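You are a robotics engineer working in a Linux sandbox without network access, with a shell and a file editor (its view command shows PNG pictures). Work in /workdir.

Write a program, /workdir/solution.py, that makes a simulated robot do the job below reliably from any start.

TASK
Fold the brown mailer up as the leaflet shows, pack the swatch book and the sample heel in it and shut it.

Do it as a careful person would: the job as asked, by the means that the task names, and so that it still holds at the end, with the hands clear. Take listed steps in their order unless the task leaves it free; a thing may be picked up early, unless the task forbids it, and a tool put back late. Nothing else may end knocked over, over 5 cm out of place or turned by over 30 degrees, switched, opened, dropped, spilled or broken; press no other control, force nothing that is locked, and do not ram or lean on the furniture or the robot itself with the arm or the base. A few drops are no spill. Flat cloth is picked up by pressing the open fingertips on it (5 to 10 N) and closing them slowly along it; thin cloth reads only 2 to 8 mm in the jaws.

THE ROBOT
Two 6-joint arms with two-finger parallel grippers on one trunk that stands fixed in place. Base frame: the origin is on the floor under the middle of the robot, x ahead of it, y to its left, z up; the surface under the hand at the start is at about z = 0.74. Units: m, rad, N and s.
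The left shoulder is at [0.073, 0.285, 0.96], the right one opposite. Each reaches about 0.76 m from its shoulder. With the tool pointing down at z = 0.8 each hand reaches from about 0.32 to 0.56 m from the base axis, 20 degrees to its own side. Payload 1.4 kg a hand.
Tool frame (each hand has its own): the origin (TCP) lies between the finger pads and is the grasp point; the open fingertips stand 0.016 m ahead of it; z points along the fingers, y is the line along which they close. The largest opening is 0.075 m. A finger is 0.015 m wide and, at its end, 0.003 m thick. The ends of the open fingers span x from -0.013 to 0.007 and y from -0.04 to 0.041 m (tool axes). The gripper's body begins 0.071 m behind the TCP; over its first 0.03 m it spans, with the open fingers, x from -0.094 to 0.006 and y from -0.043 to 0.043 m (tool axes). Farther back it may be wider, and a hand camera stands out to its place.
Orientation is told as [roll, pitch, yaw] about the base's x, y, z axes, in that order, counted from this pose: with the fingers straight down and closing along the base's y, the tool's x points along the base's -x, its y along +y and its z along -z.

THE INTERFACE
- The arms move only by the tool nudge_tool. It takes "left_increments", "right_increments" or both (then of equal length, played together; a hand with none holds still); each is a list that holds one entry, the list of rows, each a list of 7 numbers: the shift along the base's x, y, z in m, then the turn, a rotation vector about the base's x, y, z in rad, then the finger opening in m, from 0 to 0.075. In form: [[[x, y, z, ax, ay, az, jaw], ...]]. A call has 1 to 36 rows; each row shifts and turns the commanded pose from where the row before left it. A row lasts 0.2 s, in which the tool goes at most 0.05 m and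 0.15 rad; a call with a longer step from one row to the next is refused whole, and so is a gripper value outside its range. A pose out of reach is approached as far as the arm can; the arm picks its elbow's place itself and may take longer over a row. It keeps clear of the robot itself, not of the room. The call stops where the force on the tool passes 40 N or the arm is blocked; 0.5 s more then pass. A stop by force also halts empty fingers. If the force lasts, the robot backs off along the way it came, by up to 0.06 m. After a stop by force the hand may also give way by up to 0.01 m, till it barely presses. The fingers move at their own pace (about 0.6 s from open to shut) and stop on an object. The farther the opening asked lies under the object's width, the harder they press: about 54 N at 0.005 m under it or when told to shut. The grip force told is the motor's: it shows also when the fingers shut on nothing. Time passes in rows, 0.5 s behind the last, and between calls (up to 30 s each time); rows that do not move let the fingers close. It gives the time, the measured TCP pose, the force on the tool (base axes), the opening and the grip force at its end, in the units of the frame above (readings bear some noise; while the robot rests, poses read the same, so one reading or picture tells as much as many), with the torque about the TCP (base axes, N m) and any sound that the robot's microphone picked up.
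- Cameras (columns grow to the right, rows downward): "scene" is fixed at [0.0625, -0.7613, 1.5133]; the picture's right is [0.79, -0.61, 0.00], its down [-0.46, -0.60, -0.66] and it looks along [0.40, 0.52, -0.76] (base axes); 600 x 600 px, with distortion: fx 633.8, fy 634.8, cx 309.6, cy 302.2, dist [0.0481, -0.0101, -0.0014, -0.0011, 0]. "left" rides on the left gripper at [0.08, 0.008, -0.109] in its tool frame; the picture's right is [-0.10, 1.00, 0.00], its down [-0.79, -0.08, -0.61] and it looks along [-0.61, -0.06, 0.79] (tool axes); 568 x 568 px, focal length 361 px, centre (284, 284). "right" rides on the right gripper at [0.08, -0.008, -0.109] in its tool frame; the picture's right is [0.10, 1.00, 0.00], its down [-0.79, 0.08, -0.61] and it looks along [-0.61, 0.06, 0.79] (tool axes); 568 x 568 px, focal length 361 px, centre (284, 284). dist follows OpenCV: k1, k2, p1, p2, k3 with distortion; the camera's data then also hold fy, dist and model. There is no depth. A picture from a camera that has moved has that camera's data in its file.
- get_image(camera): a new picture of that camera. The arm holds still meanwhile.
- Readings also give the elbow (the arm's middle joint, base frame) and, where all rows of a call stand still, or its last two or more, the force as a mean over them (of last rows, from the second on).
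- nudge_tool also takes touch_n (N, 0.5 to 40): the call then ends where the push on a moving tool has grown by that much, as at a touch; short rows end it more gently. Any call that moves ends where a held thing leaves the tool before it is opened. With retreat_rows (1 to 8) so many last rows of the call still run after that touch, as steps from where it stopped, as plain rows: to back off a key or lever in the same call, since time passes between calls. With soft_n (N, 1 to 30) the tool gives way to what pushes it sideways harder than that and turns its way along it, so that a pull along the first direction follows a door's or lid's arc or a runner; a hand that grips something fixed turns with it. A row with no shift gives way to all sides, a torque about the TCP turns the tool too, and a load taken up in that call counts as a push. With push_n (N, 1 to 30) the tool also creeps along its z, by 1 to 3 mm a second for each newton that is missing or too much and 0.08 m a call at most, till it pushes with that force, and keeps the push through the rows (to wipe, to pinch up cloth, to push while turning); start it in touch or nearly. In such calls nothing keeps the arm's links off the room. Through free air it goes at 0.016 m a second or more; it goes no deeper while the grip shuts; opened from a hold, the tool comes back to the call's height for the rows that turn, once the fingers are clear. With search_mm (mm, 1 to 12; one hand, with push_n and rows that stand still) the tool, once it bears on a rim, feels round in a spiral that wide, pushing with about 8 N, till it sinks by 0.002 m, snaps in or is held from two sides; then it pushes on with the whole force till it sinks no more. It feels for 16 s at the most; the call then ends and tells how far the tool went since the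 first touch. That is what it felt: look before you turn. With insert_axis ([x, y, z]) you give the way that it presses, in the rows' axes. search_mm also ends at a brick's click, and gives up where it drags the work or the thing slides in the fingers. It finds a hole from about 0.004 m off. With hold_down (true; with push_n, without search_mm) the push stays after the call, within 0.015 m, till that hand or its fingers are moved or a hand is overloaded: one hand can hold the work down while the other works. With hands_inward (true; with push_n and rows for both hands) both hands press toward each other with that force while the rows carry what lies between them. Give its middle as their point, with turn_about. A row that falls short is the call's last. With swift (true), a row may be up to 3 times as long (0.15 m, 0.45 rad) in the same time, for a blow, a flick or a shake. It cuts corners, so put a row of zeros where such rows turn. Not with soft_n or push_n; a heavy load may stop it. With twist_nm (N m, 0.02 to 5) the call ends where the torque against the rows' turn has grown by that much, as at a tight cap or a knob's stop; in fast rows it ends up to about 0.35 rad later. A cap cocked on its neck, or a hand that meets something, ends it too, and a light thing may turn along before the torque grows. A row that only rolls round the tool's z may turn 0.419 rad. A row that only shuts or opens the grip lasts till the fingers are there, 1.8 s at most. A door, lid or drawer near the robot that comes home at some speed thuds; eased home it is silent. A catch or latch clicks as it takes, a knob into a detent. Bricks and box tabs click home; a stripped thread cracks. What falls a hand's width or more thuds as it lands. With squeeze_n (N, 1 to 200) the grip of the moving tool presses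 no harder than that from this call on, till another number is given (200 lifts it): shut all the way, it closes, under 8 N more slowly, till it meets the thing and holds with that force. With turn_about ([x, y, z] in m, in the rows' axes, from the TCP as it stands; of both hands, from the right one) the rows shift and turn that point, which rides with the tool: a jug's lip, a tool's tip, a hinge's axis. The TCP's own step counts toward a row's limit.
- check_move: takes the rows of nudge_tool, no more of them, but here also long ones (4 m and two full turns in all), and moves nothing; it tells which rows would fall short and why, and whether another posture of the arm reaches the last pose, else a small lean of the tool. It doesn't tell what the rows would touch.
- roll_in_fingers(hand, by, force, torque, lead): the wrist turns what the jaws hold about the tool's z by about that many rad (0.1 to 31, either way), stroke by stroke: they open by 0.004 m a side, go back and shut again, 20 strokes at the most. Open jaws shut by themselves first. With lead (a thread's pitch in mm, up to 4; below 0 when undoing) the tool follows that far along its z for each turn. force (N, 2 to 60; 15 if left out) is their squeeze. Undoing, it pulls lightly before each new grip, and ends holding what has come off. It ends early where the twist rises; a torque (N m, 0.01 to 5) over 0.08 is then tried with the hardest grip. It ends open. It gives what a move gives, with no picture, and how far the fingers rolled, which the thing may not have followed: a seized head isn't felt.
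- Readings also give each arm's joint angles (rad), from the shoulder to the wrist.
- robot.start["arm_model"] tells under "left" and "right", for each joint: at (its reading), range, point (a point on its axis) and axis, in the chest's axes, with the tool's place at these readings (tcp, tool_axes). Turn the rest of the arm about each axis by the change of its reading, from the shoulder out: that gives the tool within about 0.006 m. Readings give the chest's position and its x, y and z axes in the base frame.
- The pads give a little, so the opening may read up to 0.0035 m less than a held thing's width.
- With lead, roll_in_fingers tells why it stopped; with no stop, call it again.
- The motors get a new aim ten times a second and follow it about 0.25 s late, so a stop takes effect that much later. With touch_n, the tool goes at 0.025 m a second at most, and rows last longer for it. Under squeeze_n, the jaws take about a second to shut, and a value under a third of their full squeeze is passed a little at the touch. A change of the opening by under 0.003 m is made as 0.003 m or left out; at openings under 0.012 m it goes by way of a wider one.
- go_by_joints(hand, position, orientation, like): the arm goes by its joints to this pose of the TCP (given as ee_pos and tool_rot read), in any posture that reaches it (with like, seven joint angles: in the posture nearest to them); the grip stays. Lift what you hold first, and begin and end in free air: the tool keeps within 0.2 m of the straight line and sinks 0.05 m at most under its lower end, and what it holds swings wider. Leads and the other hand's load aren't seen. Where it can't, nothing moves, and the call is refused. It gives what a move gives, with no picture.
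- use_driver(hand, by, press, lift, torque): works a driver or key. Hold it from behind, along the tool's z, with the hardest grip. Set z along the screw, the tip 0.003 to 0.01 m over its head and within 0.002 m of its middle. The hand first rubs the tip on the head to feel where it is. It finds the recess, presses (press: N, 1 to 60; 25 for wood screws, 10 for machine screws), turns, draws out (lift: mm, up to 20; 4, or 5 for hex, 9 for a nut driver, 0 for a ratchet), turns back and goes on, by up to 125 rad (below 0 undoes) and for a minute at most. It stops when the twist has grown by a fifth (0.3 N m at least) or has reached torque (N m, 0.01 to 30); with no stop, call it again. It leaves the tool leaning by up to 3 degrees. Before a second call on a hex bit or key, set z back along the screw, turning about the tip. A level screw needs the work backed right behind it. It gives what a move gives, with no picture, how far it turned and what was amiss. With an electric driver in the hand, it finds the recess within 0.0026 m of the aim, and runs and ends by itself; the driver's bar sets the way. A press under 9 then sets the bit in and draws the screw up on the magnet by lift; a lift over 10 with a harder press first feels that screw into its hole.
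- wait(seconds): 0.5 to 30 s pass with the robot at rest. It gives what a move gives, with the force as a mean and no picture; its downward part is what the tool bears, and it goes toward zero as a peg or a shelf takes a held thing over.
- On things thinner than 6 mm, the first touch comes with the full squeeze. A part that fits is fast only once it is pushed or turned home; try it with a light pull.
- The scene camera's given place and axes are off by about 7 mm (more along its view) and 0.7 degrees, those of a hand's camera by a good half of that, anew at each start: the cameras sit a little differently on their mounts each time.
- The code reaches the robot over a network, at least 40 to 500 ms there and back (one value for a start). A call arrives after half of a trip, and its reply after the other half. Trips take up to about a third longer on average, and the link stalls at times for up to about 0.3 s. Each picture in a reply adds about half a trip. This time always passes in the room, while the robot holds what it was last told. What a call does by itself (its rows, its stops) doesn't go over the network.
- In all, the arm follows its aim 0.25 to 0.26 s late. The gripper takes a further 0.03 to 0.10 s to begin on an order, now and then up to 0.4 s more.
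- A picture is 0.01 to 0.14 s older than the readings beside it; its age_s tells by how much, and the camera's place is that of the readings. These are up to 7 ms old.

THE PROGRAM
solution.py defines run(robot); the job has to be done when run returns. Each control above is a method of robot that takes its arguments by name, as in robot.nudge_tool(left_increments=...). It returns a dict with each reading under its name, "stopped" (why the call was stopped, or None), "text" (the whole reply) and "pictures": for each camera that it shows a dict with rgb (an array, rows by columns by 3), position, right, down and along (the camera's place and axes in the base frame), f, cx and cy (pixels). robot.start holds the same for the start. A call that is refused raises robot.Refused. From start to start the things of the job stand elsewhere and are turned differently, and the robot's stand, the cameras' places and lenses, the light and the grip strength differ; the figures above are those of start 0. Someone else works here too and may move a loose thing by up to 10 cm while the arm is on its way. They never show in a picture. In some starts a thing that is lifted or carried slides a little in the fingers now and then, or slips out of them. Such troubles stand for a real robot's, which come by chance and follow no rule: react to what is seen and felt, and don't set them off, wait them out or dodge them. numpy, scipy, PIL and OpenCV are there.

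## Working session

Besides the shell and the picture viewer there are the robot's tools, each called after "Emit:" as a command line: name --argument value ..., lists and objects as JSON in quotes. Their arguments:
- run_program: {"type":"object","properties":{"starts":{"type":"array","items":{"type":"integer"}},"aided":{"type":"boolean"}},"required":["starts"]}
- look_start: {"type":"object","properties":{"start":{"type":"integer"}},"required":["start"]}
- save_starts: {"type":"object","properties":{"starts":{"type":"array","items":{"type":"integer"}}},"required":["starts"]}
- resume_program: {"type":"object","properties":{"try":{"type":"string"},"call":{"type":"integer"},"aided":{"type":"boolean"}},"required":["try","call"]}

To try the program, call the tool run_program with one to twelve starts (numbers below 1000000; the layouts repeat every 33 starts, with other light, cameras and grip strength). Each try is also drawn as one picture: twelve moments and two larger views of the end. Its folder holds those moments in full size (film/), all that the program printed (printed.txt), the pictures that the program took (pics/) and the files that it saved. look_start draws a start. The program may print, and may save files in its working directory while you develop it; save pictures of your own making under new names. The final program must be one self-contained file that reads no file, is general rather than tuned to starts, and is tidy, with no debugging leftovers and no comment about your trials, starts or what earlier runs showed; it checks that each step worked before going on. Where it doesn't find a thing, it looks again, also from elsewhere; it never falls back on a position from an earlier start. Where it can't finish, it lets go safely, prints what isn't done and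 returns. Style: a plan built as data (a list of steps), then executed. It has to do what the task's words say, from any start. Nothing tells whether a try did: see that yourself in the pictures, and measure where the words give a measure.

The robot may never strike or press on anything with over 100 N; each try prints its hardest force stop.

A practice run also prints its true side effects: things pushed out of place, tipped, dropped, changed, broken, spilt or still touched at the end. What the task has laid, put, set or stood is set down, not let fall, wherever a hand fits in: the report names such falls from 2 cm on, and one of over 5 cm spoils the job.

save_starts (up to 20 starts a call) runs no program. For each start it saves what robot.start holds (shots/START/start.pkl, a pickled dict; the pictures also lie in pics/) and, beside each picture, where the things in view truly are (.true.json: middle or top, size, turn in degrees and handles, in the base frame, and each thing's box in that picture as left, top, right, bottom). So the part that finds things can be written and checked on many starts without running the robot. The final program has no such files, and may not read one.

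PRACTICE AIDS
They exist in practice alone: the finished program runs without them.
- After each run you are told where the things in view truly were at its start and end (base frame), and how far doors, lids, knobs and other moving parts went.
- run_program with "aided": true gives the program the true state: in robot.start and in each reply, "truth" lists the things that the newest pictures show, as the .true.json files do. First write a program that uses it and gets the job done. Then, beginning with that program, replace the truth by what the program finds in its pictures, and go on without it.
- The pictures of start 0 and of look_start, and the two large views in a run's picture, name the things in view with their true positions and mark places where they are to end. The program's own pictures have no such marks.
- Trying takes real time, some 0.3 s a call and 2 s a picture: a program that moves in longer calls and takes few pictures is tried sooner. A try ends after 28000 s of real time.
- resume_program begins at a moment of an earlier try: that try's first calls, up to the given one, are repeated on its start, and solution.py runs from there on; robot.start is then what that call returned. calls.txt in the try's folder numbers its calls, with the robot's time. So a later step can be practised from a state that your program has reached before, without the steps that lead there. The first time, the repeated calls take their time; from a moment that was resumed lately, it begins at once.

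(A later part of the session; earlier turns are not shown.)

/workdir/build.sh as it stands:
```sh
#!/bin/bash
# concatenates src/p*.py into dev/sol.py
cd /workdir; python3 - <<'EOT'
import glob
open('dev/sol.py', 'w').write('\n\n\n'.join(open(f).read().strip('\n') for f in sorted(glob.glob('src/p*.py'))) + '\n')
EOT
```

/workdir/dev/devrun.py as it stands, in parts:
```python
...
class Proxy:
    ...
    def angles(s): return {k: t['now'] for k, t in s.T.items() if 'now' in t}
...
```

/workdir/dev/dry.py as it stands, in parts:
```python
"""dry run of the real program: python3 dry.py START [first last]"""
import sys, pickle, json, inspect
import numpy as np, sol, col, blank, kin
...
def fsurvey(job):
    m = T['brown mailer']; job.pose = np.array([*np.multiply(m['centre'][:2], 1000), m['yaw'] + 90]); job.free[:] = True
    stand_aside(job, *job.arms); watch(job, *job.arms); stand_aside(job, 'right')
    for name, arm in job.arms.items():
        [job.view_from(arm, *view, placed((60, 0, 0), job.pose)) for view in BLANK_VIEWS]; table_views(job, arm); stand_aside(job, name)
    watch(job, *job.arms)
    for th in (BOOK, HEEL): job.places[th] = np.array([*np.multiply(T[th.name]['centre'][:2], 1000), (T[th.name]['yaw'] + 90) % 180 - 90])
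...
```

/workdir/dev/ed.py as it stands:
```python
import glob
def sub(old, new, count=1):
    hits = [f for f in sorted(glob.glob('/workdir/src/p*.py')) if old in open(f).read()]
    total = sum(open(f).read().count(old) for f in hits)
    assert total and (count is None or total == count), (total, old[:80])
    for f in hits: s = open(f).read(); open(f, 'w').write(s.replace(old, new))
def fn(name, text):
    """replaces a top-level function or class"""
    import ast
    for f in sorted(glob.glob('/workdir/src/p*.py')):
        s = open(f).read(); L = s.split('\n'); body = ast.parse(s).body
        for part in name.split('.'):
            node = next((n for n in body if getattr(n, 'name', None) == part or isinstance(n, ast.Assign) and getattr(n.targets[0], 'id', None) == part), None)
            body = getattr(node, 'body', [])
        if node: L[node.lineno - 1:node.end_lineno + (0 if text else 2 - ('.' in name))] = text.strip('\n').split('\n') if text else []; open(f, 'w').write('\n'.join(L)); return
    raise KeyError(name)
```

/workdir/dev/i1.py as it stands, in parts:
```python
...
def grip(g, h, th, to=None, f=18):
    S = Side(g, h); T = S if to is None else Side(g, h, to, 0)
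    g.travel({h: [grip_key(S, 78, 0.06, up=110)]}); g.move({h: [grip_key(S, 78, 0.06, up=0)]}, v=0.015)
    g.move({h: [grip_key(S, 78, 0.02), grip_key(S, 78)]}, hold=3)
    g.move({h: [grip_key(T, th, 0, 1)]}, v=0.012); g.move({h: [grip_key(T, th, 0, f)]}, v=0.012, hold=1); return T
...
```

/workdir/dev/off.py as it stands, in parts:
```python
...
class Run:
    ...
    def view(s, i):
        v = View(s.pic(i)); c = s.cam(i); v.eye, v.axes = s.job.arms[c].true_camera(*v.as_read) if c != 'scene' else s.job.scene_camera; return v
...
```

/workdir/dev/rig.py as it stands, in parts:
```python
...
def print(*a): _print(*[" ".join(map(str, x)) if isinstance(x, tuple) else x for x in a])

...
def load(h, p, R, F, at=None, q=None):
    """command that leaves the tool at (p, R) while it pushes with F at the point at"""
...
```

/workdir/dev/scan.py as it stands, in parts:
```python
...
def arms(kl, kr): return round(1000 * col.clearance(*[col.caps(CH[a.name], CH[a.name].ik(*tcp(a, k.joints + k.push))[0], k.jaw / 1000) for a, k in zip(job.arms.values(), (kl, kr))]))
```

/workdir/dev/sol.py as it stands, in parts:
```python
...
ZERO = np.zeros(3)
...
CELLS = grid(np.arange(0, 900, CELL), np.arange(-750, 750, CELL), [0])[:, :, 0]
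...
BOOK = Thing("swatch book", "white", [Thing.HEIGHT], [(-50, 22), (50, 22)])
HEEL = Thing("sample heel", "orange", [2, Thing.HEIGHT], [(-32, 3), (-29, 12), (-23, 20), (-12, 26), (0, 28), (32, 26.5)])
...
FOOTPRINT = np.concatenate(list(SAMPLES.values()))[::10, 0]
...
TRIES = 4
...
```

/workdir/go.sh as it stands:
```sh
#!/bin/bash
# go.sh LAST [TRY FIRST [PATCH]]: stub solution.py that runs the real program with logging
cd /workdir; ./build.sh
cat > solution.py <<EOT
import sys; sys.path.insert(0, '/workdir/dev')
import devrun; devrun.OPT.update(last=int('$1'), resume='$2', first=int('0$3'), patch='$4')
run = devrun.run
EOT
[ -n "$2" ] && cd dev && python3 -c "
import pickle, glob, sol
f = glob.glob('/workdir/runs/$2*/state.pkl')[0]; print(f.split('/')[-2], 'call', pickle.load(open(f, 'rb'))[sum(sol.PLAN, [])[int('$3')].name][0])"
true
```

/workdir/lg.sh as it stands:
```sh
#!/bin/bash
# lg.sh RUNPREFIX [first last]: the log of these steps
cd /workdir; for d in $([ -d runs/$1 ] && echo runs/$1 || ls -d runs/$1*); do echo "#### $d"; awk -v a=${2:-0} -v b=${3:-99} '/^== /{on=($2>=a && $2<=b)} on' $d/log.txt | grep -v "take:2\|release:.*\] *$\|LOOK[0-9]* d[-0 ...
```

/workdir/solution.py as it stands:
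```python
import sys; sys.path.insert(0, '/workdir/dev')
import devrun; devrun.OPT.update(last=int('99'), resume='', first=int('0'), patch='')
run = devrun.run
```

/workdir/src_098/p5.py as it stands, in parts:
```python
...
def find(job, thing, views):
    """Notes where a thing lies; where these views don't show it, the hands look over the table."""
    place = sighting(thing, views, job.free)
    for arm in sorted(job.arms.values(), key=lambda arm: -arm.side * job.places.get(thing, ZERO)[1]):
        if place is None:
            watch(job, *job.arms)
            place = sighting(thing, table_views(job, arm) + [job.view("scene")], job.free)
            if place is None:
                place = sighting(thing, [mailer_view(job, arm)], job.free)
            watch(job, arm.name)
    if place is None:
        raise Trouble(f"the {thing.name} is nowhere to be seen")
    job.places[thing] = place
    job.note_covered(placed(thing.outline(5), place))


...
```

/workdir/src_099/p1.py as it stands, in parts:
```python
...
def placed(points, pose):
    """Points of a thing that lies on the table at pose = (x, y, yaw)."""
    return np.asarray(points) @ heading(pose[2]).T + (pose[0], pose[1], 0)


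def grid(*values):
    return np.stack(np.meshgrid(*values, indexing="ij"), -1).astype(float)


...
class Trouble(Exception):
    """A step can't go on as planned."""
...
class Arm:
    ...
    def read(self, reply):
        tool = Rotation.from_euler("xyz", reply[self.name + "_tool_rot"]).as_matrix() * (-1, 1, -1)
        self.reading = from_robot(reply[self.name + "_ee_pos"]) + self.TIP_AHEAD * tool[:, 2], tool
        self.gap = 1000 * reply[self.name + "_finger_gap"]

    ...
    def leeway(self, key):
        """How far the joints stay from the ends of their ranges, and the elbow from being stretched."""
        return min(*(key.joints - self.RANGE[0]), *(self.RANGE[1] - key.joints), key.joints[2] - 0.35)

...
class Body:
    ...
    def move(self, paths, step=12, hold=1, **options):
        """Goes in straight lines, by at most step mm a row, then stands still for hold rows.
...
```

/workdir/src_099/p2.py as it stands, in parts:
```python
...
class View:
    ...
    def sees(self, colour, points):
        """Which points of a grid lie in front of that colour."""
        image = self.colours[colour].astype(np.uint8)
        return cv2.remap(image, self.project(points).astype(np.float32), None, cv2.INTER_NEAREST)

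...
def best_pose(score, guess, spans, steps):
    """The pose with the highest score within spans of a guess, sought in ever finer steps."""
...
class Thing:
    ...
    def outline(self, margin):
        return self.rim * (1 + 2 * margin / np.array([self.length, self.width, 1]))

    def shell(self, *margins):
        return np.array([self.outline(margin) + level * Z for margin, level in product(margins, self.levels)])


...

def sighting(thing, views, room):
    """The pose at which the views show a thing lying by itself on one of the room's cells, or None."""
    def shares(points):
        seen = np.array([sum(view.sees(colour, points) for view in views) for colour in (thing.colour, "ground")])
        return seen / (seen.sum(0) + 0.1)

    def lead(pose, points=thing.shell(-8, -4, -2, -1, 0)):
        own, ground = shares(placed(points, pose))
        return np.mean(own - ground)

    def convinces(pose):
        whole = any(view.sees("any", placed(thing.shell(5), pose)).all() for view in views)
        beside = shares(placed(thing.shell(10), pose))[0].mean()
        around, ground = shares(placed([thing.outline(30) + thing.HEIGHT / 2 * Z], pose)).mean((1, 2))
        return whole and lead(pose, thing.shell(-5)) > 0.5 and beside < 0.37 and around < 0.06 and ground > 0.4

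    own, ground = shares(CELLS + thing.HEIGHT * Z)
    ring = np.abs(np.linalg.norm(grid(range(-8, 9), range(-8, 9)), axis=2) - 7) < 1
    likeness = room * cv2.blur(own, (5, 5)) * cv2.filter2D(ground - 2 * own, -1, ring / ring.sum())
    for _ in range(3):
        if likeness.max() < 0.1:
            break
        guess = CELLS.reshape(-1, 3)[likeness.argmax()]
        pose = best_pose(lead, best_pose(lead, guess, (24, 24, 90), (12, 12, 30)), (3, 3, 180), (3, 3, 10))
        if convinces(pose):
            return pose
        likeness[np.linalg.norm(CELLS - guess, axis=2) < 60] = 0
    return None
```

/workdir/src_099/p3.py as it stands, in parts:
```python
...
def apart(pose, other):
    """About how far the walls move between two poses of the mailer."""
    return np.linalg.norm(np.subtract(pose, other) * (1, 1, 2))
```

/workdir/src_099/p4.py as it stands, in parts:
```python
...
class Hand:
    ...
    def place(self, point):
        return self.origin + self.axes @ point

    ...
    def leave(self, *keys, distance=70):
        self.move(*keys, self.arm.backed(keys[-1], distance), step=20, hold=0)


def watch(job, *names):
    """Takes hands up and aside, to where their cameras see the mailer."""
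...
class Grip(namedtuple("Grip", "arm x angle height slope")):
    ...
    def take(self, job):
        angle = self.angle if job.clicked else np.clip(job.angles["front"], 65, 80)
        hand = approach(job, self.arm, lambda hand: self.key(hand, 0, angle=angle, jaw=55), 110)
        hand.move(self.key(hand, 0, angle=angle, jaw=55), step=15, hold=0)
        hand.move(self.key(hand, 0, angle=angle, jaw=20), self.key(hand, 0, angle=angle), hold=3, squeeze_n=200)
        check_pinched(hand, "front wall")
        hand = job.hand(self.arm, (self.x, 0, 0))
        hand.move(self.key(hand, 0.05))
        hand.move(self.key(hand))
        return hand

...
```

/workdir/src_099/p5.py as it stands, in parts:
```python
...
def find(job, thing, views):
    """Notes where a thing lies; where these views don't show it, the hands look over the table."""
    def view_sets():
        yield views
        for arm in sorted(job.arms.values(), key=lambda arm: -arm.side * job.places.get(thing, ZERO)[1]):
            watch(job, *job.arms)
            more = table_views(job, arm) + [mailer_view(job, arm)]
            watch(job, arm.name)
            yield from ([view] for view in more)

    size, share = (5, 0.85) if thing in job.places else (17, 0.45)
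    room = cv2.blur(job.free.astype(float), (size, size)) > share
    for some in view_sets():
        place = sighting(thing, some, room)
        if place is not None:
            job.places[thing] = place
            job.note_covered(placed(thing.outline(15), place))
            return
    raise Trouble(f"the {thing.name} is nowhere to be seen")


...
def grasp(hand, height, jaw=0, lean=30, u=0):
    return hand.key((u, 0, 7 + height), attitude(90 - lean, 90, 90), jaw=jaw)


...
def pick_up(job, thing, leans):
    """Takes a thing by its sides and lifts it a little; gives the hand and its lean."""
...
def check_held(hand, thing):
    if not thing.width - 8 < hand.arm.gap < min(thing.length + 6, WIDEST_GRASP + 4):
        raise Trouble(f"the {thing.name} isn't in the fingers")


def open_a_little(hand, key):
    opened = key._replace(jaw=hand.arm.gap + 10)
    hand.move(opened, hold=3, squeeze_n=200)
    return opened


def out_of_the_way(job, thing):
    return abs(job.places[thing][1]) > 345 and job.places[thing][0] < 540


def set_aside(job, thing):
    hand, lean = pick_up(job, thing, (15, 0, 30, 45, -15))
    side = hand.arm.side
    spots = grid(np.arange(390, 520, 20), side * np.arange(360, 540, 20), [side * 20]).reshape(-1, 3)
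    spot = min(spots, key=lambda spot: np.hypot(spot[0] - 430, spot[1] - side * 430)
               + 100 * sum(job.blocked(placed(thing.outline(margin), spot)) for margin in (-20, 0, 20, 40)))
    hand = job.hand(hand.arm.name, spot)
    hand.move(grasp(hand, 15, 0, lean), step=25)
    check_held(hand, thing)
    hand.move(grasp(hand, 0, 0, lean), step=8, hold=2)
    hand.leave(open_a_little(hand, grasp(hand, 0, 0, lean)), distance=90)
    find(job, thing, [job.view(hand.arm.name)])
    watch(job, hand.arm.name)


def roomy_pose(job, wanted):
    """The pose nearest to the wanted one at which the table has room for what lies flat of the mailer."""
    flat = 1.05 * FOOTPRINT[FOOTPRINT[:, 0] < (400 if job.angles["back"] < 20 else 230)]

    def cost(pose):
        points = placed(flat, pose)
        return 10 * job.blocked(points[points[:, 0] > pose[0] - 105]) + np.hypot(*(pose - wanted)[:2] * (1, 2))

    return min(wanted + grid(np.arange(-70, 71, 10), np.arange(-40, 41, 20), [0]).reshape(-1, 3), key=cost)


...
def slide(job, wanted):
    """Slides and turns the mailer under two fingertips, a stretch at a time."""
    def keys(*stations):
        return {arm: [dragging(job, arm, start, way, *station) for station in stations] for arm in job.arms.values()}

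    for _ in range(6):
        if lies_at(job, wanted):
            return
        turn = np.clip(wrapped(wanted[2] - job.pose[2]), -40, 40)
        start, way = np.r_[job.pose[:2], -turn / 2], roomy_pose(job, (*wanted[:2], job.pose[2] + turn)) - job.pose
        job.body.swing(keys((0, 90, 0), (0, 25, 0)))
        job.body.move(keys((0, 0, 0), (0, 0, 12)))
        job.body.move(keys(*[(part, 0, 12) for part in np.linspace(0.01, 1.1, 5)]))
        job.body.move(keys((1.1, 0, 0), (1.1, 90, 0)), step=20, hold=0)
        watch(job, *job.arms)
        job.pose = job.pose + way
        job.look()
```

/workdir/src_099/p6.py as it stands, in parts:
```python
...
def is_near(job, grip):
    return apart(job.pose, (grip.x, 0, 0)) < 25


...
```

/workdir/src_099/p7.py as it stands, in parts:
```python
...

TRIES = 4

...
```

View /tmp/o2.png

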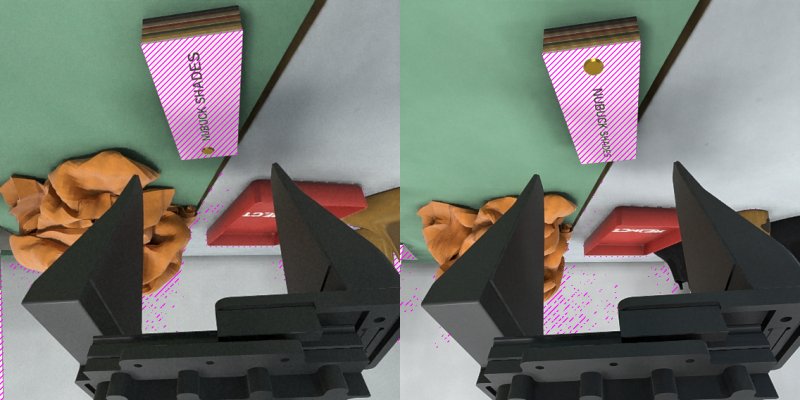

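```bash
cd /workdir/dev; python3 - <<'EOT'
from ed import *
fn('sighting', '''
def sighting(thing, views, room, last):
    """The pose at which the views show a thing: about at its last one, or by itself in the room's cells."""
    def shares(points):
        seen = np.array([sum(view.sees(colour, points) for view in views) for colour in (thing.colour, "ground")])
        return seen / (seen.sum(0) + 0.1)

    def lead(pose, points=thing.shell(-8, -4, -2, -1, 0)):
        own, ground = shares(placed(points, pose))
        return np.mean(own - ground)

    def convinces(pose):
        whole = any(view.sees("any", placed(thing.shell(5), pose)).all() for view in views)
        beside = shares(placed(thing.shell(10), pose))[0].mean()
        around, ground = shares(placed([thing.outline(30) + thing.HEIGHT / 2 * Z], pose)).mean((1, 2))
        by_itself = beside < 0.37 and around < 0.06 and ground > 0.3
        return whole and lead(pose, thing.shell(-5)) > 0.5 and (by_itself or np.hypot(*(pose - last)[:2]) < 15)

    own, ground = shares(CELLS + thing.HEIGHT * Z)
    ring = np.abs(np.linalg.norm(grid(range(-8, 9), range(-8, 9)), axis=2) - 7) < 1
    apartness = cv2.filter2D(ground - 2 * own, -1, ring / ring.sum())
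    apartness[np.linalg.norm((CELLS - last)[..., :2], axis=2) < 15] = 1
    likeness = room * cv2.blur(own, (5, 5)) * apartness
    for _ in range(3):
        if likeness.max() < 0.1:
            break
        guess = CELLS.reshape(-1, 3)[likeness.argmax()]
        pose = best_pose(lead, best_pose(lead, guess, (24, 24, 90), (12, 12, 30)), (3, 3, 180), (3, 3, 10))
        if convinces(pose):
            return pose
        likeness[np.linalg.norm(CELLS - guess, axis=2) < 40] = 0
    return None
''')
sub('''key=lambda arm: -arm.side * job.places.get(thing, ZERO)[1]):
            watch''', '''key=lambda arm: -arm.side * last[1]):
            watch''')
sub('''    size, share = (5, 0.85)''', '''    last = job.places.get(thing, ZERO)
    size, share = (5, 0.85)''')
sub('sighting(thing, some, room)', 'sighting(thing, some, room, last)')
fn('out_of_the_way', '''
def beyond_work(place):
    """How far a place lies outside the room that the blank and the hands need."""
    return np.hypot(0.8 * max(place[0] - 400, 0), place[1]) - 345


def out_of_the_way(job, thing):
    return beyond_work(job.places[thing]) > 0


def free_spot(job, thing, arm, lean):
    """A place on the table, out of the way, where an arm can lay a thing and take it again."""
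    def blocked(spot, *margins):
        return sum(job.blocked(placed(thing.outline(margin), spot)) for margin in margins)

    spots = grid(np.arange(370, 680, 20), arm.side * np.arange(280, 540, 20), [arm.side * 20]).reshape(-1, 3)
    spots = [spot for spot in spots if beyond_work(spot) > 12 and not blocked(spot, -20, -10, 0)
             and all(arm.leeway(grasp(job.hand(arm.name, spot), 40, 0, way)) > 0.25 for way in (lean, 30))]
    if not spots:
        raise Trouble(f"there is no room for the {thing.name}")
    return min(spots, key=lambda spot: np.hypot(spot[0] - 430, abs(spot[1]) - 430) + 100 * blocked(spot, 20, 40))
''')
fn('set_aside', '''
def set_aside(job, thing):
    hand, lean = pick_up(job, thing, (15, 0, 30, 45, -15))
    hand = job.hand(hand.arm.name, free_spot(job, thing, hand.arm, lean))
    hand.move(grasp(hand, 15, 0, lean), step=25)
    check_held(hand, thing)
    hand.move(grasp(hand, 0, 0, lean), step=8, hold=2)
    hand.leave(open_a_little(hand, grasp(hand, 0, 0, lean)), distance=90)
    job.places[thing] = hand.pose
    find(job, thing, [job.view(hand.arm.name)])
    watch(job, hand.arm.name)
''')
sub('placed(thing.outline(15), place))', 'placed(thing.outline(5), place))')
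sub('np.arange(-40, 41, 20)', 'np.arange(-60, 61, 20)')
sub('''        hand = job.hand(self.arm, (self.x, 0, 0))
''', '''        hand = job.hand(self.arm, (self.x, roomy_pose(job, (400, 0, 0))[1], 0))
''')
sub('return apart(job.pose, (grip.x, 0, 0)) < 25', 'return apart(job.pose, (grip.x, job.pose[1], 0)) < 25')
EOT
cd ..; ./build.sh; cd dev; python3 - <<'EOT'
from off import *
for run in ['099_start%d' % n for n in (14, 30, 7, 23, 9, 20, 22)] + ['098_start%d' % n for n in (2, 4, 18)]:
    R = Run(run); j = pickle.loads(list(R.states.values())[1][2]); t = time.time()
    s = free_spot(j, BOOK, j.arms['left'], 15), free_spot(j, HEEL, j.arms['right'], 45); p = roomy_pose(j, (385, -10, -30)); j.angles['back'] = 40; print(run, *s, p, roomy_pose(j, (400, 0, 0)), round(time.time() - t, 1))
EOT
cd ..; for s in 21 7 9 20; do ./lg.sh 099_start$s 4 4 | grep "pry_up:1[0-9]\|LOOK.*rw\|wait" | sed 's/ #[0-9]* //; s/pry_up//; s/ l\[[^]]*\]//; s/ e[-0-9,]*//; s/Fl[-0-9,=]*//' | tr '\n' '|' | cut -c1-520; echo; done
```

```text
099_start14 [450. 420.  20.] [ 630. -340.  -20.] [435.  10. -30.] [470.  20.   0.] 0.1
099_start30 [370. 360.  20.] [ 430. -420.  -20.] [385. -10. -30.] [400.   0.   0.] 0.2
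:11 r[197,167,-1] |:12 r[195,143,-1]  |:14 r[195,142,12] rw=14|:14 r[196,137,25] rw=28|:14 r[199,87,36 r-8,-2,-2] rw=12|wait 1.5 |:18 r[194,169,63]  |LOOK8 d5,-3,0 rw=12(12) |:11 r[198,168,-2] |:12 r[196,146,-1]  |:14 r[196,137,20] rw=37|:14 r[197,121,35 r-4,-1,0] rw=62|wait 1.5 |:18 r[196,170,62]  rw=33|LOOK10 d6,-3,0 rw=33(33) |

:11 r[196,169,-1] |:12 r[195,145,-1]  |:14 r[195,142,13] rw=14|:14 r[195,140,20] rw=23|:14 r[198,100,28 r-7,-1,0] rw=9|wait 1.5 |:18 r[194,171,63]  |LOOK5 d9,-5,-1 rw=9(9) |:11 r[196,168,-1] |:12 r[195,147,-1]  |:14 r[195,140,19] rw=31|:14 r[196,131,31] rw=48|:14 r[196,123,37 r-3,-1,0] rw=60|wait 1.5 |:18 r[195,172,62]  rw=32|LOOK7 d9,-4,-1 rw=31(32) |

:11 r[198,168,0] |:12 r[196,143,0]  |:14 r[196,142,13] rw=12|:14 r[196,140,19] rw=20|:14 r[202,87,33 r-9,-2,-1] rw=8|wait 1.5 |:18 r[197,168,63]  |LOOK5 d-10,1,0 rw=8(8) |:11 r[198,166,-1] |:12 r[197,146,1]  |:14 r[197,141,17] rw=26|:14 r[197,137,25] rw=37|:14 r[197,129,34] rw=50|:14 r[198,99,46 r-6,-1,0] rw=86|wait 1.5 rw=99|:18 r[196,168,62]  rw=52|LOOK7 d-10,1,0 rw=52(52) |

:11 r[196,166,-2] |:12 r[195,145,-1]  |:14 r[195,144,9] rw=10|:14 r[195,142,16] rw=18|:14 r[195,139,25] rw=28|:14 r[195,133,34] rw=40|:14 r[195,127,39] rw=50|wait 1.5 |:18 r[197,171,61] rw=25|LOOK6 d-7,3,0 rw=25(25) |
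Traceback (most recent call last):
  File "<stdin>", line 4, in <module>
  File "/workdir/dev/sol.py", line 1018, in free_spot
    raise Trouble(f"there is no room for the {thing.name}")
sol.Trouble: there is no room for the swatch book
```

```bash
cd /workdir/dev; python3 - <<'EOT'
from ed import *
sub('not blocked(spot, -20, -10, 0)', 'not blocked(spot, -20, -14)')
sub('100 * blocked(spot, 20, 40))', '100 * blocked(spot, 0, 20, 40))')
EOT
cd ..; ./build.sh; cd dev; python3 - <<'EOT'
from off import *
for run in ['099_start%d' % n for n in (7, 23, 9, 20, 22)] + ['098_start%d' % n for n in (2, 4, 18)]:
    R = Run(run); j = pickle.loads(list(R.states.values())[1][2]); t = time.time()
    s = free_spot(j, BOOK, j.arms['left'], 15), free_spot(j, HEEL, j.arms['right'], 45); p = roomy_pose(j, (385, -10, -30)); j.angles['back'] = 40; print(run, *s, p, roomy_pose(j, (400, 0, 0)))
EOT
cd ..; for a in "23 3" "23 7" "20 3" "30 7"; do set -- $a; ./lg.sh 099_start$1 $2 $2 | grep -B3 "TROUBLE" | grep slide | cut -c1-190; echo; done
```

```text
099_start7 [370. 360.  20.] [ 430. -420.  -20.] [385. -10. -30.] [400.   0.   0.]
099_start23 [370. 400.  20.] [ 430. -400.  -20.] [355. -10. -30.] [400.   0.   0.]
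099_start9 [430. 400.  20.] [ 430. -420.  -20.] [385. -10. -30.] [400.   0.   0.]
099_start20 [430. 400.  20.] [ 430. -420.  -20.] [385. -10. -30.] [400.   0.   0.]
099_start22 [390. 400.  20.] [ 430. -420.  -20.] [385. -10. -30.] [400.   0.   0.]
098_start2 [410. 360.  20.] [ 430. -420.  -20.] [385. -10. -30.] [400.   0.   0.]
098_start4 [430. 360.  20.] [ 430. -420.  -20.] [415. -10. -30.] [400.   0.   0.]
098_start18 [370. 380.  20.] [ 430. -420.  -20.] [345. -10. -30.] [400.   0.   0.]
== 3 slide the blank within reach of both hands (#66, 118 s)
 #68 slide:11 l[-23,135,3 e-2,2,0] r[19,133,2 e-2,-1,-1] 
 #69 slide:12 l[121,135,2 e-34,16,-1 r2,7,0] r[-3,98,3 e-3,-5,0] 

 #160 slide:11 l[-46,126,5 e1,-1,2] r[19,134,5 e1,-1,2 g1.1] lo=-0

 #68 slide:11 l[-96,65,1 e-1,0,-2] r[96,68,3 e1,3,0] 
 #69 slide:12 l[-126,-49,2 e7,38,-1 r-1,-3,8] r[98,48,6 e4,0,3] @438,-7,-61

 #170 slide:11 l[-49,126,3 e1,0,0] r[21,135,6 e0,1,3] 
 #171 slide:12 l[-109,102,2 e5,-3,-1] r[67,96,4 e-22,25,1 r5,5,0] lbe=-1 back=27 @398,-10,-13
```

```bash
cd /workdir/dev; python3 - <<'EOT'
from ed import *
sub('flat = 1.05 * FOOTPRINT[', 'flat = (1.05, 1.15, 1) * FOOTPRINT[')
sub('job.body.move(keys((0, 0, 0), (0, 0, 12)))', 'job.body.move(keys((0, 0, 0), (0, 0, 12)), step=7)')
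sub('TRIES = 4', 'TRIES = 6')
s = open('dry.py').read()
s = s.replace("job.free[:] = True", "job.free[:] = pickle.loads(list(pickle.load(open('/workdir/runs/%s/state.pkl' % os.environ['FREE'], 'rb')).values())[1][2]).free if 'FREE' in os.environ else True").replace("import sys,", "import os, sys,")
open('dry.py', 'w').write(s)
EOT
cd ..; ./build.sh; cd dev; python3 - <<'EOT'
from off import *
for run in ['099_start%d' % n for n in (14, 7, 23, 30, 22)] + ['098_start%d' % n for n in (2, 4, 18)]:
    R = Run(run); j = pickle.loads(list(R.states.values())[1][2]); p = roomy_pose(j, (385, -10, -30)); j.angles['back'] = 40; print(run, p, roomy_pose(j, (400, 0, 0)), end='; ')
EOT
FREE=099_start14 python3 dry.py 14 1 27 | grep "^[0-9]\|J[0-9]\|ARMS\|TRUNK\|=-" | cut -c1-110 | awk '/^[0-9]/{h=$1; next} {print h, $0}'
```

```text
099_start14 [445.  30. -30.] [470.  40.   0.]; 099_start7 [385. -10. -30.] [400.   0.   0.]; 099_start23 [345. -10. -30.] [400.   0.   0.]; 099_start30 [355. -10. -30.] [400.   0.   0.]; 099_start22 [385. -10. -30.] [400.   0.   0.]; 098_start2 [385. -10. -30.] [400.   0.   0.]; 098_start4 [415. -10. -30.] [400.   0.   0.]; 098_start18 [335. -10. -30.] [400.   0.   0.]; 1     straddle 961  TRUNK=6
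1     straddle 961  TRUNK=-24
1     pick_up 981  TRUNK=-24
1     pick_up 982  TRUNK=-17
4     pry_up 1094 swing r J4=-0.02 r J3=-0.06
4     pry_up 1096  r J3=-0.06 ARMS=16
4     pry_up 1098  r J3=-0.06
4     pry_up 1098  r J3=-0.06
4     pry_up 1098  r J3=-0.06
4     pry_up 1098  r J3=-0.06
4     pry_up 1098  r J3=-0.06
4     pry_up 1102  r J3=-0.06
7     slide 1074  r body:wingR=-1
7     slide 1075  r body:wingR=-1
10     fold_ear 1189  r body:wingR=-1 r motor:wingR=7
10     fold_ear 1191  r body:wingR=-1 r motor:wingR=9
11     fold_ear 1189  r body:wingR=-1 r cam:front=9
14     pinch_flap 1201 swing l J4=-0.02
19     roll_side_wall 1273  r body:fearR=2 r arm:front=7 ARMS=6
19     roll_side_wall 1274  r body:fearR=2 r arm:front=7 r arm:fearR=8 ARMS=7
19     roll_side_wall 1277  r body:fearR=2 r arm:front=7 r arm:fearR=8 ARMS=18
19     roll_side_wall 1283  r body:fearR=2 ARMS=12
24     view_from 647 swing ARMS=14
26     approach 782 swing l J4=-0.09
27     release 1383  l body:back=3 l body:lid=3 l body:bearL=4 l body:outerL=5 l body:topL=8 l body:innerL=9 l bo
```

```bash
cd /workdir/dev; python3 - <<'EOT'
from ed import *
sub('flat = (1.05, 1.15, 1) * FOOTPRINT[', 'flat = 1.05 * FOOTPRINT[')
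sub('np.arange(-70, 71, 10), np.arange(-60, 61, 20)', 'np.arange(-70, 31, 10), np.arange(-45, 46, 15)')
EOT
cd ..; ./build.sh; cd dev; python3 - <<'EOT'
from off import *
for run in ['099_start%d' % n for n in (14, 7, 23, 30, 22)] + ['098_start%d' % n for n in (2, 4, 18)]:
    R = Run(run); j = pickle.loads(list(R.states.values())[1][2]); p = roomy_pose(j, (385, -10, -30)); j.angles['back'] = 40; print(run, p, roomy_pose(j, (400, 0, 0)), end='; ')
EOT
FREE=099_start14 python3 dry.py 14 3 27 | grep "^[0-9]\|J[0-9]\|ARMS\|TRUNK" | cut -c1-110 | awk '/^[0-9]/{h=$1; next} {print h, $0}'
```

```text
099_start14 [415.  35. -30.] [430.  45.   0.]; 099_start7 [385. -10. -30.] [400.   0.   0.]; 099_start23 [355. -10. -30.] [400.   0.   0.]; 099_start30 [385. -10. -30.] [400.   0.   0.]; 099_start22 [385. -10. -30.] [400.   0.   0.]; 098_start2 [385. -10. -30.] [400.   0.   0.]; 098_start4 [415. -10. -30.] [400.   0.   0.]; 098_start18 [345. -10. -30.] [400.   0.   0.]; 4     pry_up 1096  ARMS=4
4     pry_up 1098  ARMS=14
14     pinch_flap 1201 swing l J4=-0.06
19     roll_side_wall 1273  r body:fearR=2 r arm:front=7 ARMS=5
19     roll_side_wall 1274  r body:fearR=2 r arm:front=7 r arm:fearR=8 ARMS=7
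19     roll_side_wall 1277  r body:fearR=2 r arm:front=7 r arm:fearR=8 ARMS=17
19     roll_side_wall 1283  r body:fearR=2 ARMS=11
20     pack 1307  ARMS=17
24     view_from 647 swing ARMS=12
26     approach 782 swing l J4=-0.12
27     release 1383  l body:back=3 l body:lid=3 l body:bearL=4 l body:outerL=5 l body:topL=8 l body:innerL=9 l bo
```

```bash
cd /workdir
./go.sh 99
```

```text
(no output)
```

Emit:
run_program --starts '[14,7,30,6,8,10,11,12]' --aided true

```text
start 14: the program ran to its end; ended at 1128 s after 573 calls; force stops 0; side effects: none; picture: runs/100_start14/film.png
truly, at the start (base frame, m): brown mailer middle [0.399, 0.0, 0.741], turned -50.0 degrees; swatch book middle [0.244, 0.287, 0.748], turned -24.0 degrees; brown mailer inside top [0.403, 0.003, 0.743], turned -50.0 degrees; sample heel middle [0.654, -0.276, 0.748], turned 49.0 degrees; brown mailer left wall top middle [0.29, 0.13, 0.741], turned to 0.0 degrees (shut 90.0, open 0.0); brown mailer left inner wall middle [0.268, 0.156, 0.741], turned to 0.0 degrees (shut 90.0, open 0.0); brown mailer left outer wall middle [0.312, 0.104, 0.741], turned to 0.0 degrees (shut 90.0, open 0.0); brown mailer left back ear middle [0.389, 0.159, 0.741], turned to 0.0 degrees (shut 90.0, open 0.0); brown mailer left front ear middle [0.245, 0.038, 0.741], turned to -0.0 degrees (shut 90.0, open 0.0); brown mailer left lid wing middle [0.471, 0.212, 0.741], turned to 0.0 degrees (shut 90.0, open 0.0); brown mailer back wall middle [0.473, 0.062, 0.741], turned to -0.0 degrees (shut 90.0, open 0.0); brown mailer front wall middle [0.327, -0.061, 0.741], turned to 0.0 degrees (shut 90.0, open 0.0); brown mailer lid middle [0.544, 0.123, 0.741], turned to 0.0 degrees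 (shut 90.0, open 0.0); brown mailer right outer wall middle [0.486, -0.103, 0.741], turned to 0.0 degrees (shut 90.0, open 0.0); brown mailer right back ear middle [0.554, -0.037, 0.741], turned to 0.0 degrees (shut 90.0, open 0.0); brown mailer tuck flap middle [0.613, 0.181, 0.741], turned to -0.0 degrees (shut 90.0, open 0.0)
truly, at the end (base frame, m): brown mailer middle [0.421, 0.047, 0.741], turned -88.0 degrees; swatch book middle [0.418, 0.089, 0.751], turned 1.0 degrees; brown mailer inside top [0.425, 0.047, 0.743], turned -88.0 degrees; sample heel middle [0.419, 0.022, 0.751], turned 94.0 degrees; brown mailer back wall middle [0.484, 0.049, 0.773], turned to 91.2 degrees (shut 90.0, open 0.0); brown mailer left lid wing middle [0.415, 0.139, 0.785], turned to 88.9 degrees (shut 90.0, open 0.0); brown mailer lid middle [0.421, 0.047, 0.808], turned to 85.6 degrees (shut 90.0, open 0.0); brown mailer left outer wall middle [0.417, 0.15, 0.773], turned to 89.6 degrees (shut 90.0, open 0.0); brown mailer left wall top middle [0.417, 0.147, 0.804], turned to 92.0 degrees (shut 90.0, open 0.0); brown mailer tuck flap middle [0.36, 0.044, 0.783], turned to 93.7 degrees (shut 90.0, open 0.0); brown mailer right back ear middle [0.46, -0.052, 0.771], turned to 89.6 degrees (shut 90.0, open 0.0); brown mailer front wall middle [0.357, 0.044, 0.773], turned to 89.2 degrees (shut 90.0, open 0.0); brown mailer right lid wing middle [0.422, -0.046, 0.785], turned to 88.9 degrees (shut 90.0, open 0.0); brown mailer right inner wall middle [0.425, -0.05, 0.773], turned to 88.4 degrees (shut 90.0, open 0.0); brown mailer right outer wall middle [0.425, -0.057, 0.773], turned to 89.6 degrees (shut 90.0, open 0.0); brown mailer right wall top middle [0.425, -0.053, 0.804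], turned to 90.9 degrees (shut 90.0, open 0.0)
truly, parts that move: brown mailer left wall top turns from 90 (shut) to 0 (open) degrees: 0 at the start, 0 to 97.9 on the way, 92 at the end; brown mailer left inner wall turns from 90 (shut) to 0 (open) degrees: 0 at the start, 0 to 108.9 on the way, 87.4 at the end; brown mailer left outer wall turns from 90 (shut) to 0 (open) degrees: 0 at the start, 0 to 90.6 on the way, 89.6 at the end; brown mailer left back ear turns from 90 (shut) to 0 (open) degrees: 0 at the start, -69.2 to 143.5 on the way, 89.6 at the end; brown mailer left front ear turns from 90 (shut) to 0 (open) degrees: -0 at the start, -4.1 to 163.3 on the way, 89.6 at the end; brown mailer left lid wing turns from 90 (shut) to 0 (open) degrees: 0 at the start, 0 to 145.2 on the way, 88.9 at the end; brown mailer back wall turns from 90 (shut) to 0 (open) degrees: -0 at the start, -0.3 to 159.3 on the way, 91.2 at the end; brown mailer front wall turns from 90 (shut) to 0 (open) degrees: 0 at the start, 0 to 136.7 on the way, 89.2 at the end
  STOP None short by 0.019 m and 0.07 rad; no clear posture reaches the last pose from here; it does with the tool turned by [-0.07, 0.244, -0.035] rad about the base axe
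  MISS 4 pry the right lid wing up
  STOP stopped in row 1 (left hand): the held thing left the tool; the commanded pose is now the measured one
  STOP stopped in row 1 (right hand): the held thing left the tool; the commanded pose is now the measured one
  STOP None row 20 (row 20: joint 4 at its end (1 is at the shoulder); short by 0.008 m and 0.035 rad)
  TROUBLE the arm can't get there
  MISS 26 tuck the wings and the flap in
  STOP stopped in row 3 (right hand): the held thing left the tool; the commanded pose is now the measured one
DONE
END #573 back=91 flap=94 front=89 lbe=90 lfe=90 li=87 lo=90 lt=92 lw=89 lid=86 rbe=90 rfe=90 ri=88 ro=90 rt=91 rw=89

start 7: the program ran to its end; ended at 1125 s after 558 calls; force stops 0; side effects: none; picture: runs/100_start7/film.png
truly, at the start (base frame, m): brown mailer middle [0.437, -0.184, 0.741], turned -98.0 degrees; swatch book middle [0.385, 0.15, 0.748], turned 1.0 degrees; brown mailer inside top [0.441, -0.185, 0.743], turned -98.0 degrees; sample heel middle [0.412, -0.53, 0.748], turned -20.0 degrees; brown mailer left front ear middle [0.361, -0.044, 0.741], turned to -0.0 degrees (shut 90.0, open 0.0); brown mailer front wall middle [0.342, -0.171, 0.741], turned to 0.0 degrees (shut 90.0, open 0.0); brown mailer left outer wall middle [0.455, -0.051, 0.741], turned to 0.0 degrees (shut 90.0, open 0.0); brown mailer left wall top middle [0.46, -0.016, 0.741], turned to 0.0 degrees (shut 90.0, open 0.0); brown mailer left inner wall middle [0.464, 0.018, 0.741], turned to 0.0 degrees (shut 90.0, open 0.0); brown mailer right front ear middle [0.326, -0.299, 0.741], turned to -0.0 degrees (shut 90.0, open 0.0); brown mailer left back ear middle [0.547, -0.07, 0.741], turned to 0.0 degrees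 (shut 90.0, open 0.0); brown mailer right inner wall middle [0.409, -0.387, 0.741], turned to 0.0 degrees (shut 90.0, open 0.0); brown mailer back wall middle [0.531, -0.197, 0.741], turned to -0.0 degrees (shut 90.0, open 0.0); brown mailer right outer wall middle [0.418, -0.318, 0.741], turned to 0.0 degrees (shut 90.0, open 0.0); brown mailer right wall top middle [0.413, -0.353, 0.741], turned to 0.0 degrees (shut 90.0, open 0.0); brown mailer right back ear middle [0.512, -0.325, 0.741], turned to 0.0 degrees (shut 90.0, open 0.0)
truly, at the end (base frame, m): brown mailer right wall top middle [0.416, -0.101, 0.804], turned to 92.1 degrees (shut 90.0, open 0.0); brown mailer left wall top middle [0.416, 0.1, 0.804], turned to 91.4 degrees (shut 90.0, open 0.0); brown mailer right outer wall middle [0.416, -0.104, 0.773], turned to 89.6 degrees (shut 90.0, open 0.0); brown mailer right lid wing middle [0.415, -0.093, 0.779], turned to 89.0 degrees (shut 90.0, open 0.0); brown mailer right inner wall middle [0.416, -0.097, 0.773], turned to 87.2 degrees (shut 90.0, open 0.0); brown mailer left outer wall middle [0.416, 0.103, 0.773], turned to 89.6 degrees (shut 90.0, open 0.0); brown mailer left lid wing middle [0.416, 0.092, 0.779], turned to 89.1 degrees (shut 90.0, open 0.0); brown mailer lid middle [0.416, -0.001, 0.802], turned to 90.9 degrees (shut 90.0, open 0.0); brown mailer front wall middle [0.351, 0.0, 0.773], turned to 89.2 degrees (shut 90.0, open 0.0); brown mailer back wall middle [0.479, -0.001, 0.773], turned to 91.2 degrees (shut 90.0, open 0.0); orange t-shirt middle [0.681, 0.292, 0.782], its own corners (two of the hem, then the upper outer ends) [[0.675, 0.387, 0.744], [0.702, 0.283, 0.742], [0.552, 0.371, 0.752], [0.742, 0.362, 0.741]],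 the middle of its top edge [0.651, 0.183, 0.744], 12% lying open
truly, parts that move: brown mailer left front ear turns from 90 (shut) to 0 (open) degrees: -0 at the start, -4.6 to 159.3 on the way, 89.6 at the end; brown mailer front wall turns from 90 (shut) to 0 (open) degrees: 0 at the start, 0 to 137 on the way, 89.2 at the end; brown mailer left outer wall turns from 90 (shut) to 0 (open) degrees: 0 at the start, 0 to 90.5 on the way, 89.6 at the end; brown mailer left wall top turns from 90 (shut) to 0 (open) degrees: 0 at the start, 0 to 97.1 on the way, 91.4 at the end; brown mailer left inner wall turns from 90 (shut) to 0 (open) degrees: 0 at the start, 0 to 107.1 on the way, 88 at the end; brown mailer right front ear turns from 90 (shut) to 0 (open) degrees: -0 at the start, -4.6 to 159.8 on the way, 89.6 at the end; brown mailer left back ear turns from 90 (shut) to 0 (open) degrees: 0 at the start, -14.7 to 145.1 on the way, 89.6 at the end; brown mailer right inner wall turns from 90 (shut) to 0 (open) degrees: 0 at the start, 0 to 108.5 on the way, 87.2 at the end
  MISS 4 pry the right lid wing up
  STOP stopped in row 3 (right hand): the held thing left the tool; the commanded pose is now the measured one
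DONE
END #558 back=91 flap=89 front=89 lbe=90 lfe=90 li=88 lo=90 lt=91 lw=89 lid=91 rbe=90 rfe=90 ri=87 ro=90 rt=92 rw=89

start 30: the program ran to its end; ended at 1096 s after 568 calls; force stops 1, the hardest at 40 N; side effects: none; picture: runs/100_start30/film.png
truly, at the start (base frame, m): brown mailer middle [0.359, -0.229, 0.741], turned -122.0 degrees; swatch book middle [0.412, 0.152, 0.748], turned 141.0 degrees; brown mailer inside top [0.362, -0.232, 0.743], turned -122.0 degrees; sample heel middle [0.351, -0.558, 0.748], turned 10.0 degrees; brown mailer left front ear middle [0.347, -0.071, 0.741], turned to -0.0 degrees (shut 90.0, open 0.0); brown mailer left wall top middle [0.449, -0.085, 0.741], turned to 0.0 degrees (shut 90.0, open 0.0); brown mailer front wall middle [0.278, -0.179, 0.741], turned to 0.0 degrees (shut 90.0, open 0.0); brown mailer left outer wall middle [0.43, -0.115, 0.741], turned to 0.0 degrees (shut 90.0, open 0.0); brown mailer left inner wall middle [0.467, -0.056, 0.741], turned to 0.0 degrees (shut 90.0, open 0.0); brown mailer right inner wall middle [0.251, -0.403, 0.741], turned to 0.0 degrees (shut 90.0, open 0.0); brown mailer right wall top middle [0.269, -0.374, 0.741], turned to 0.0 degrees (shut 90.0, open 0.0); brown mailer left back ear middle [0.507, -0.17, 0.741], turned to 0.0 degrees (shut 90.0, open 0.0); brown mailer right outer wall middle [0.288, -0.344, 0.741], turned to 0.0 degrees (shut 90.0, open 0.0); brown mailer right back ear middle [0.371, -0.388, 0.741], turned to 0.0 degrees (shut 90.0, open 0.0); brown mailer right front ear middle [0.211, -0.289, 0.741], turned to -0.0 degrees (shut 90.0, open 0.0); brown mailer back wall middle [0.44, -0.28, 0.741], turned to -0.0 degrees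 (shut 90.0, open 0.0)
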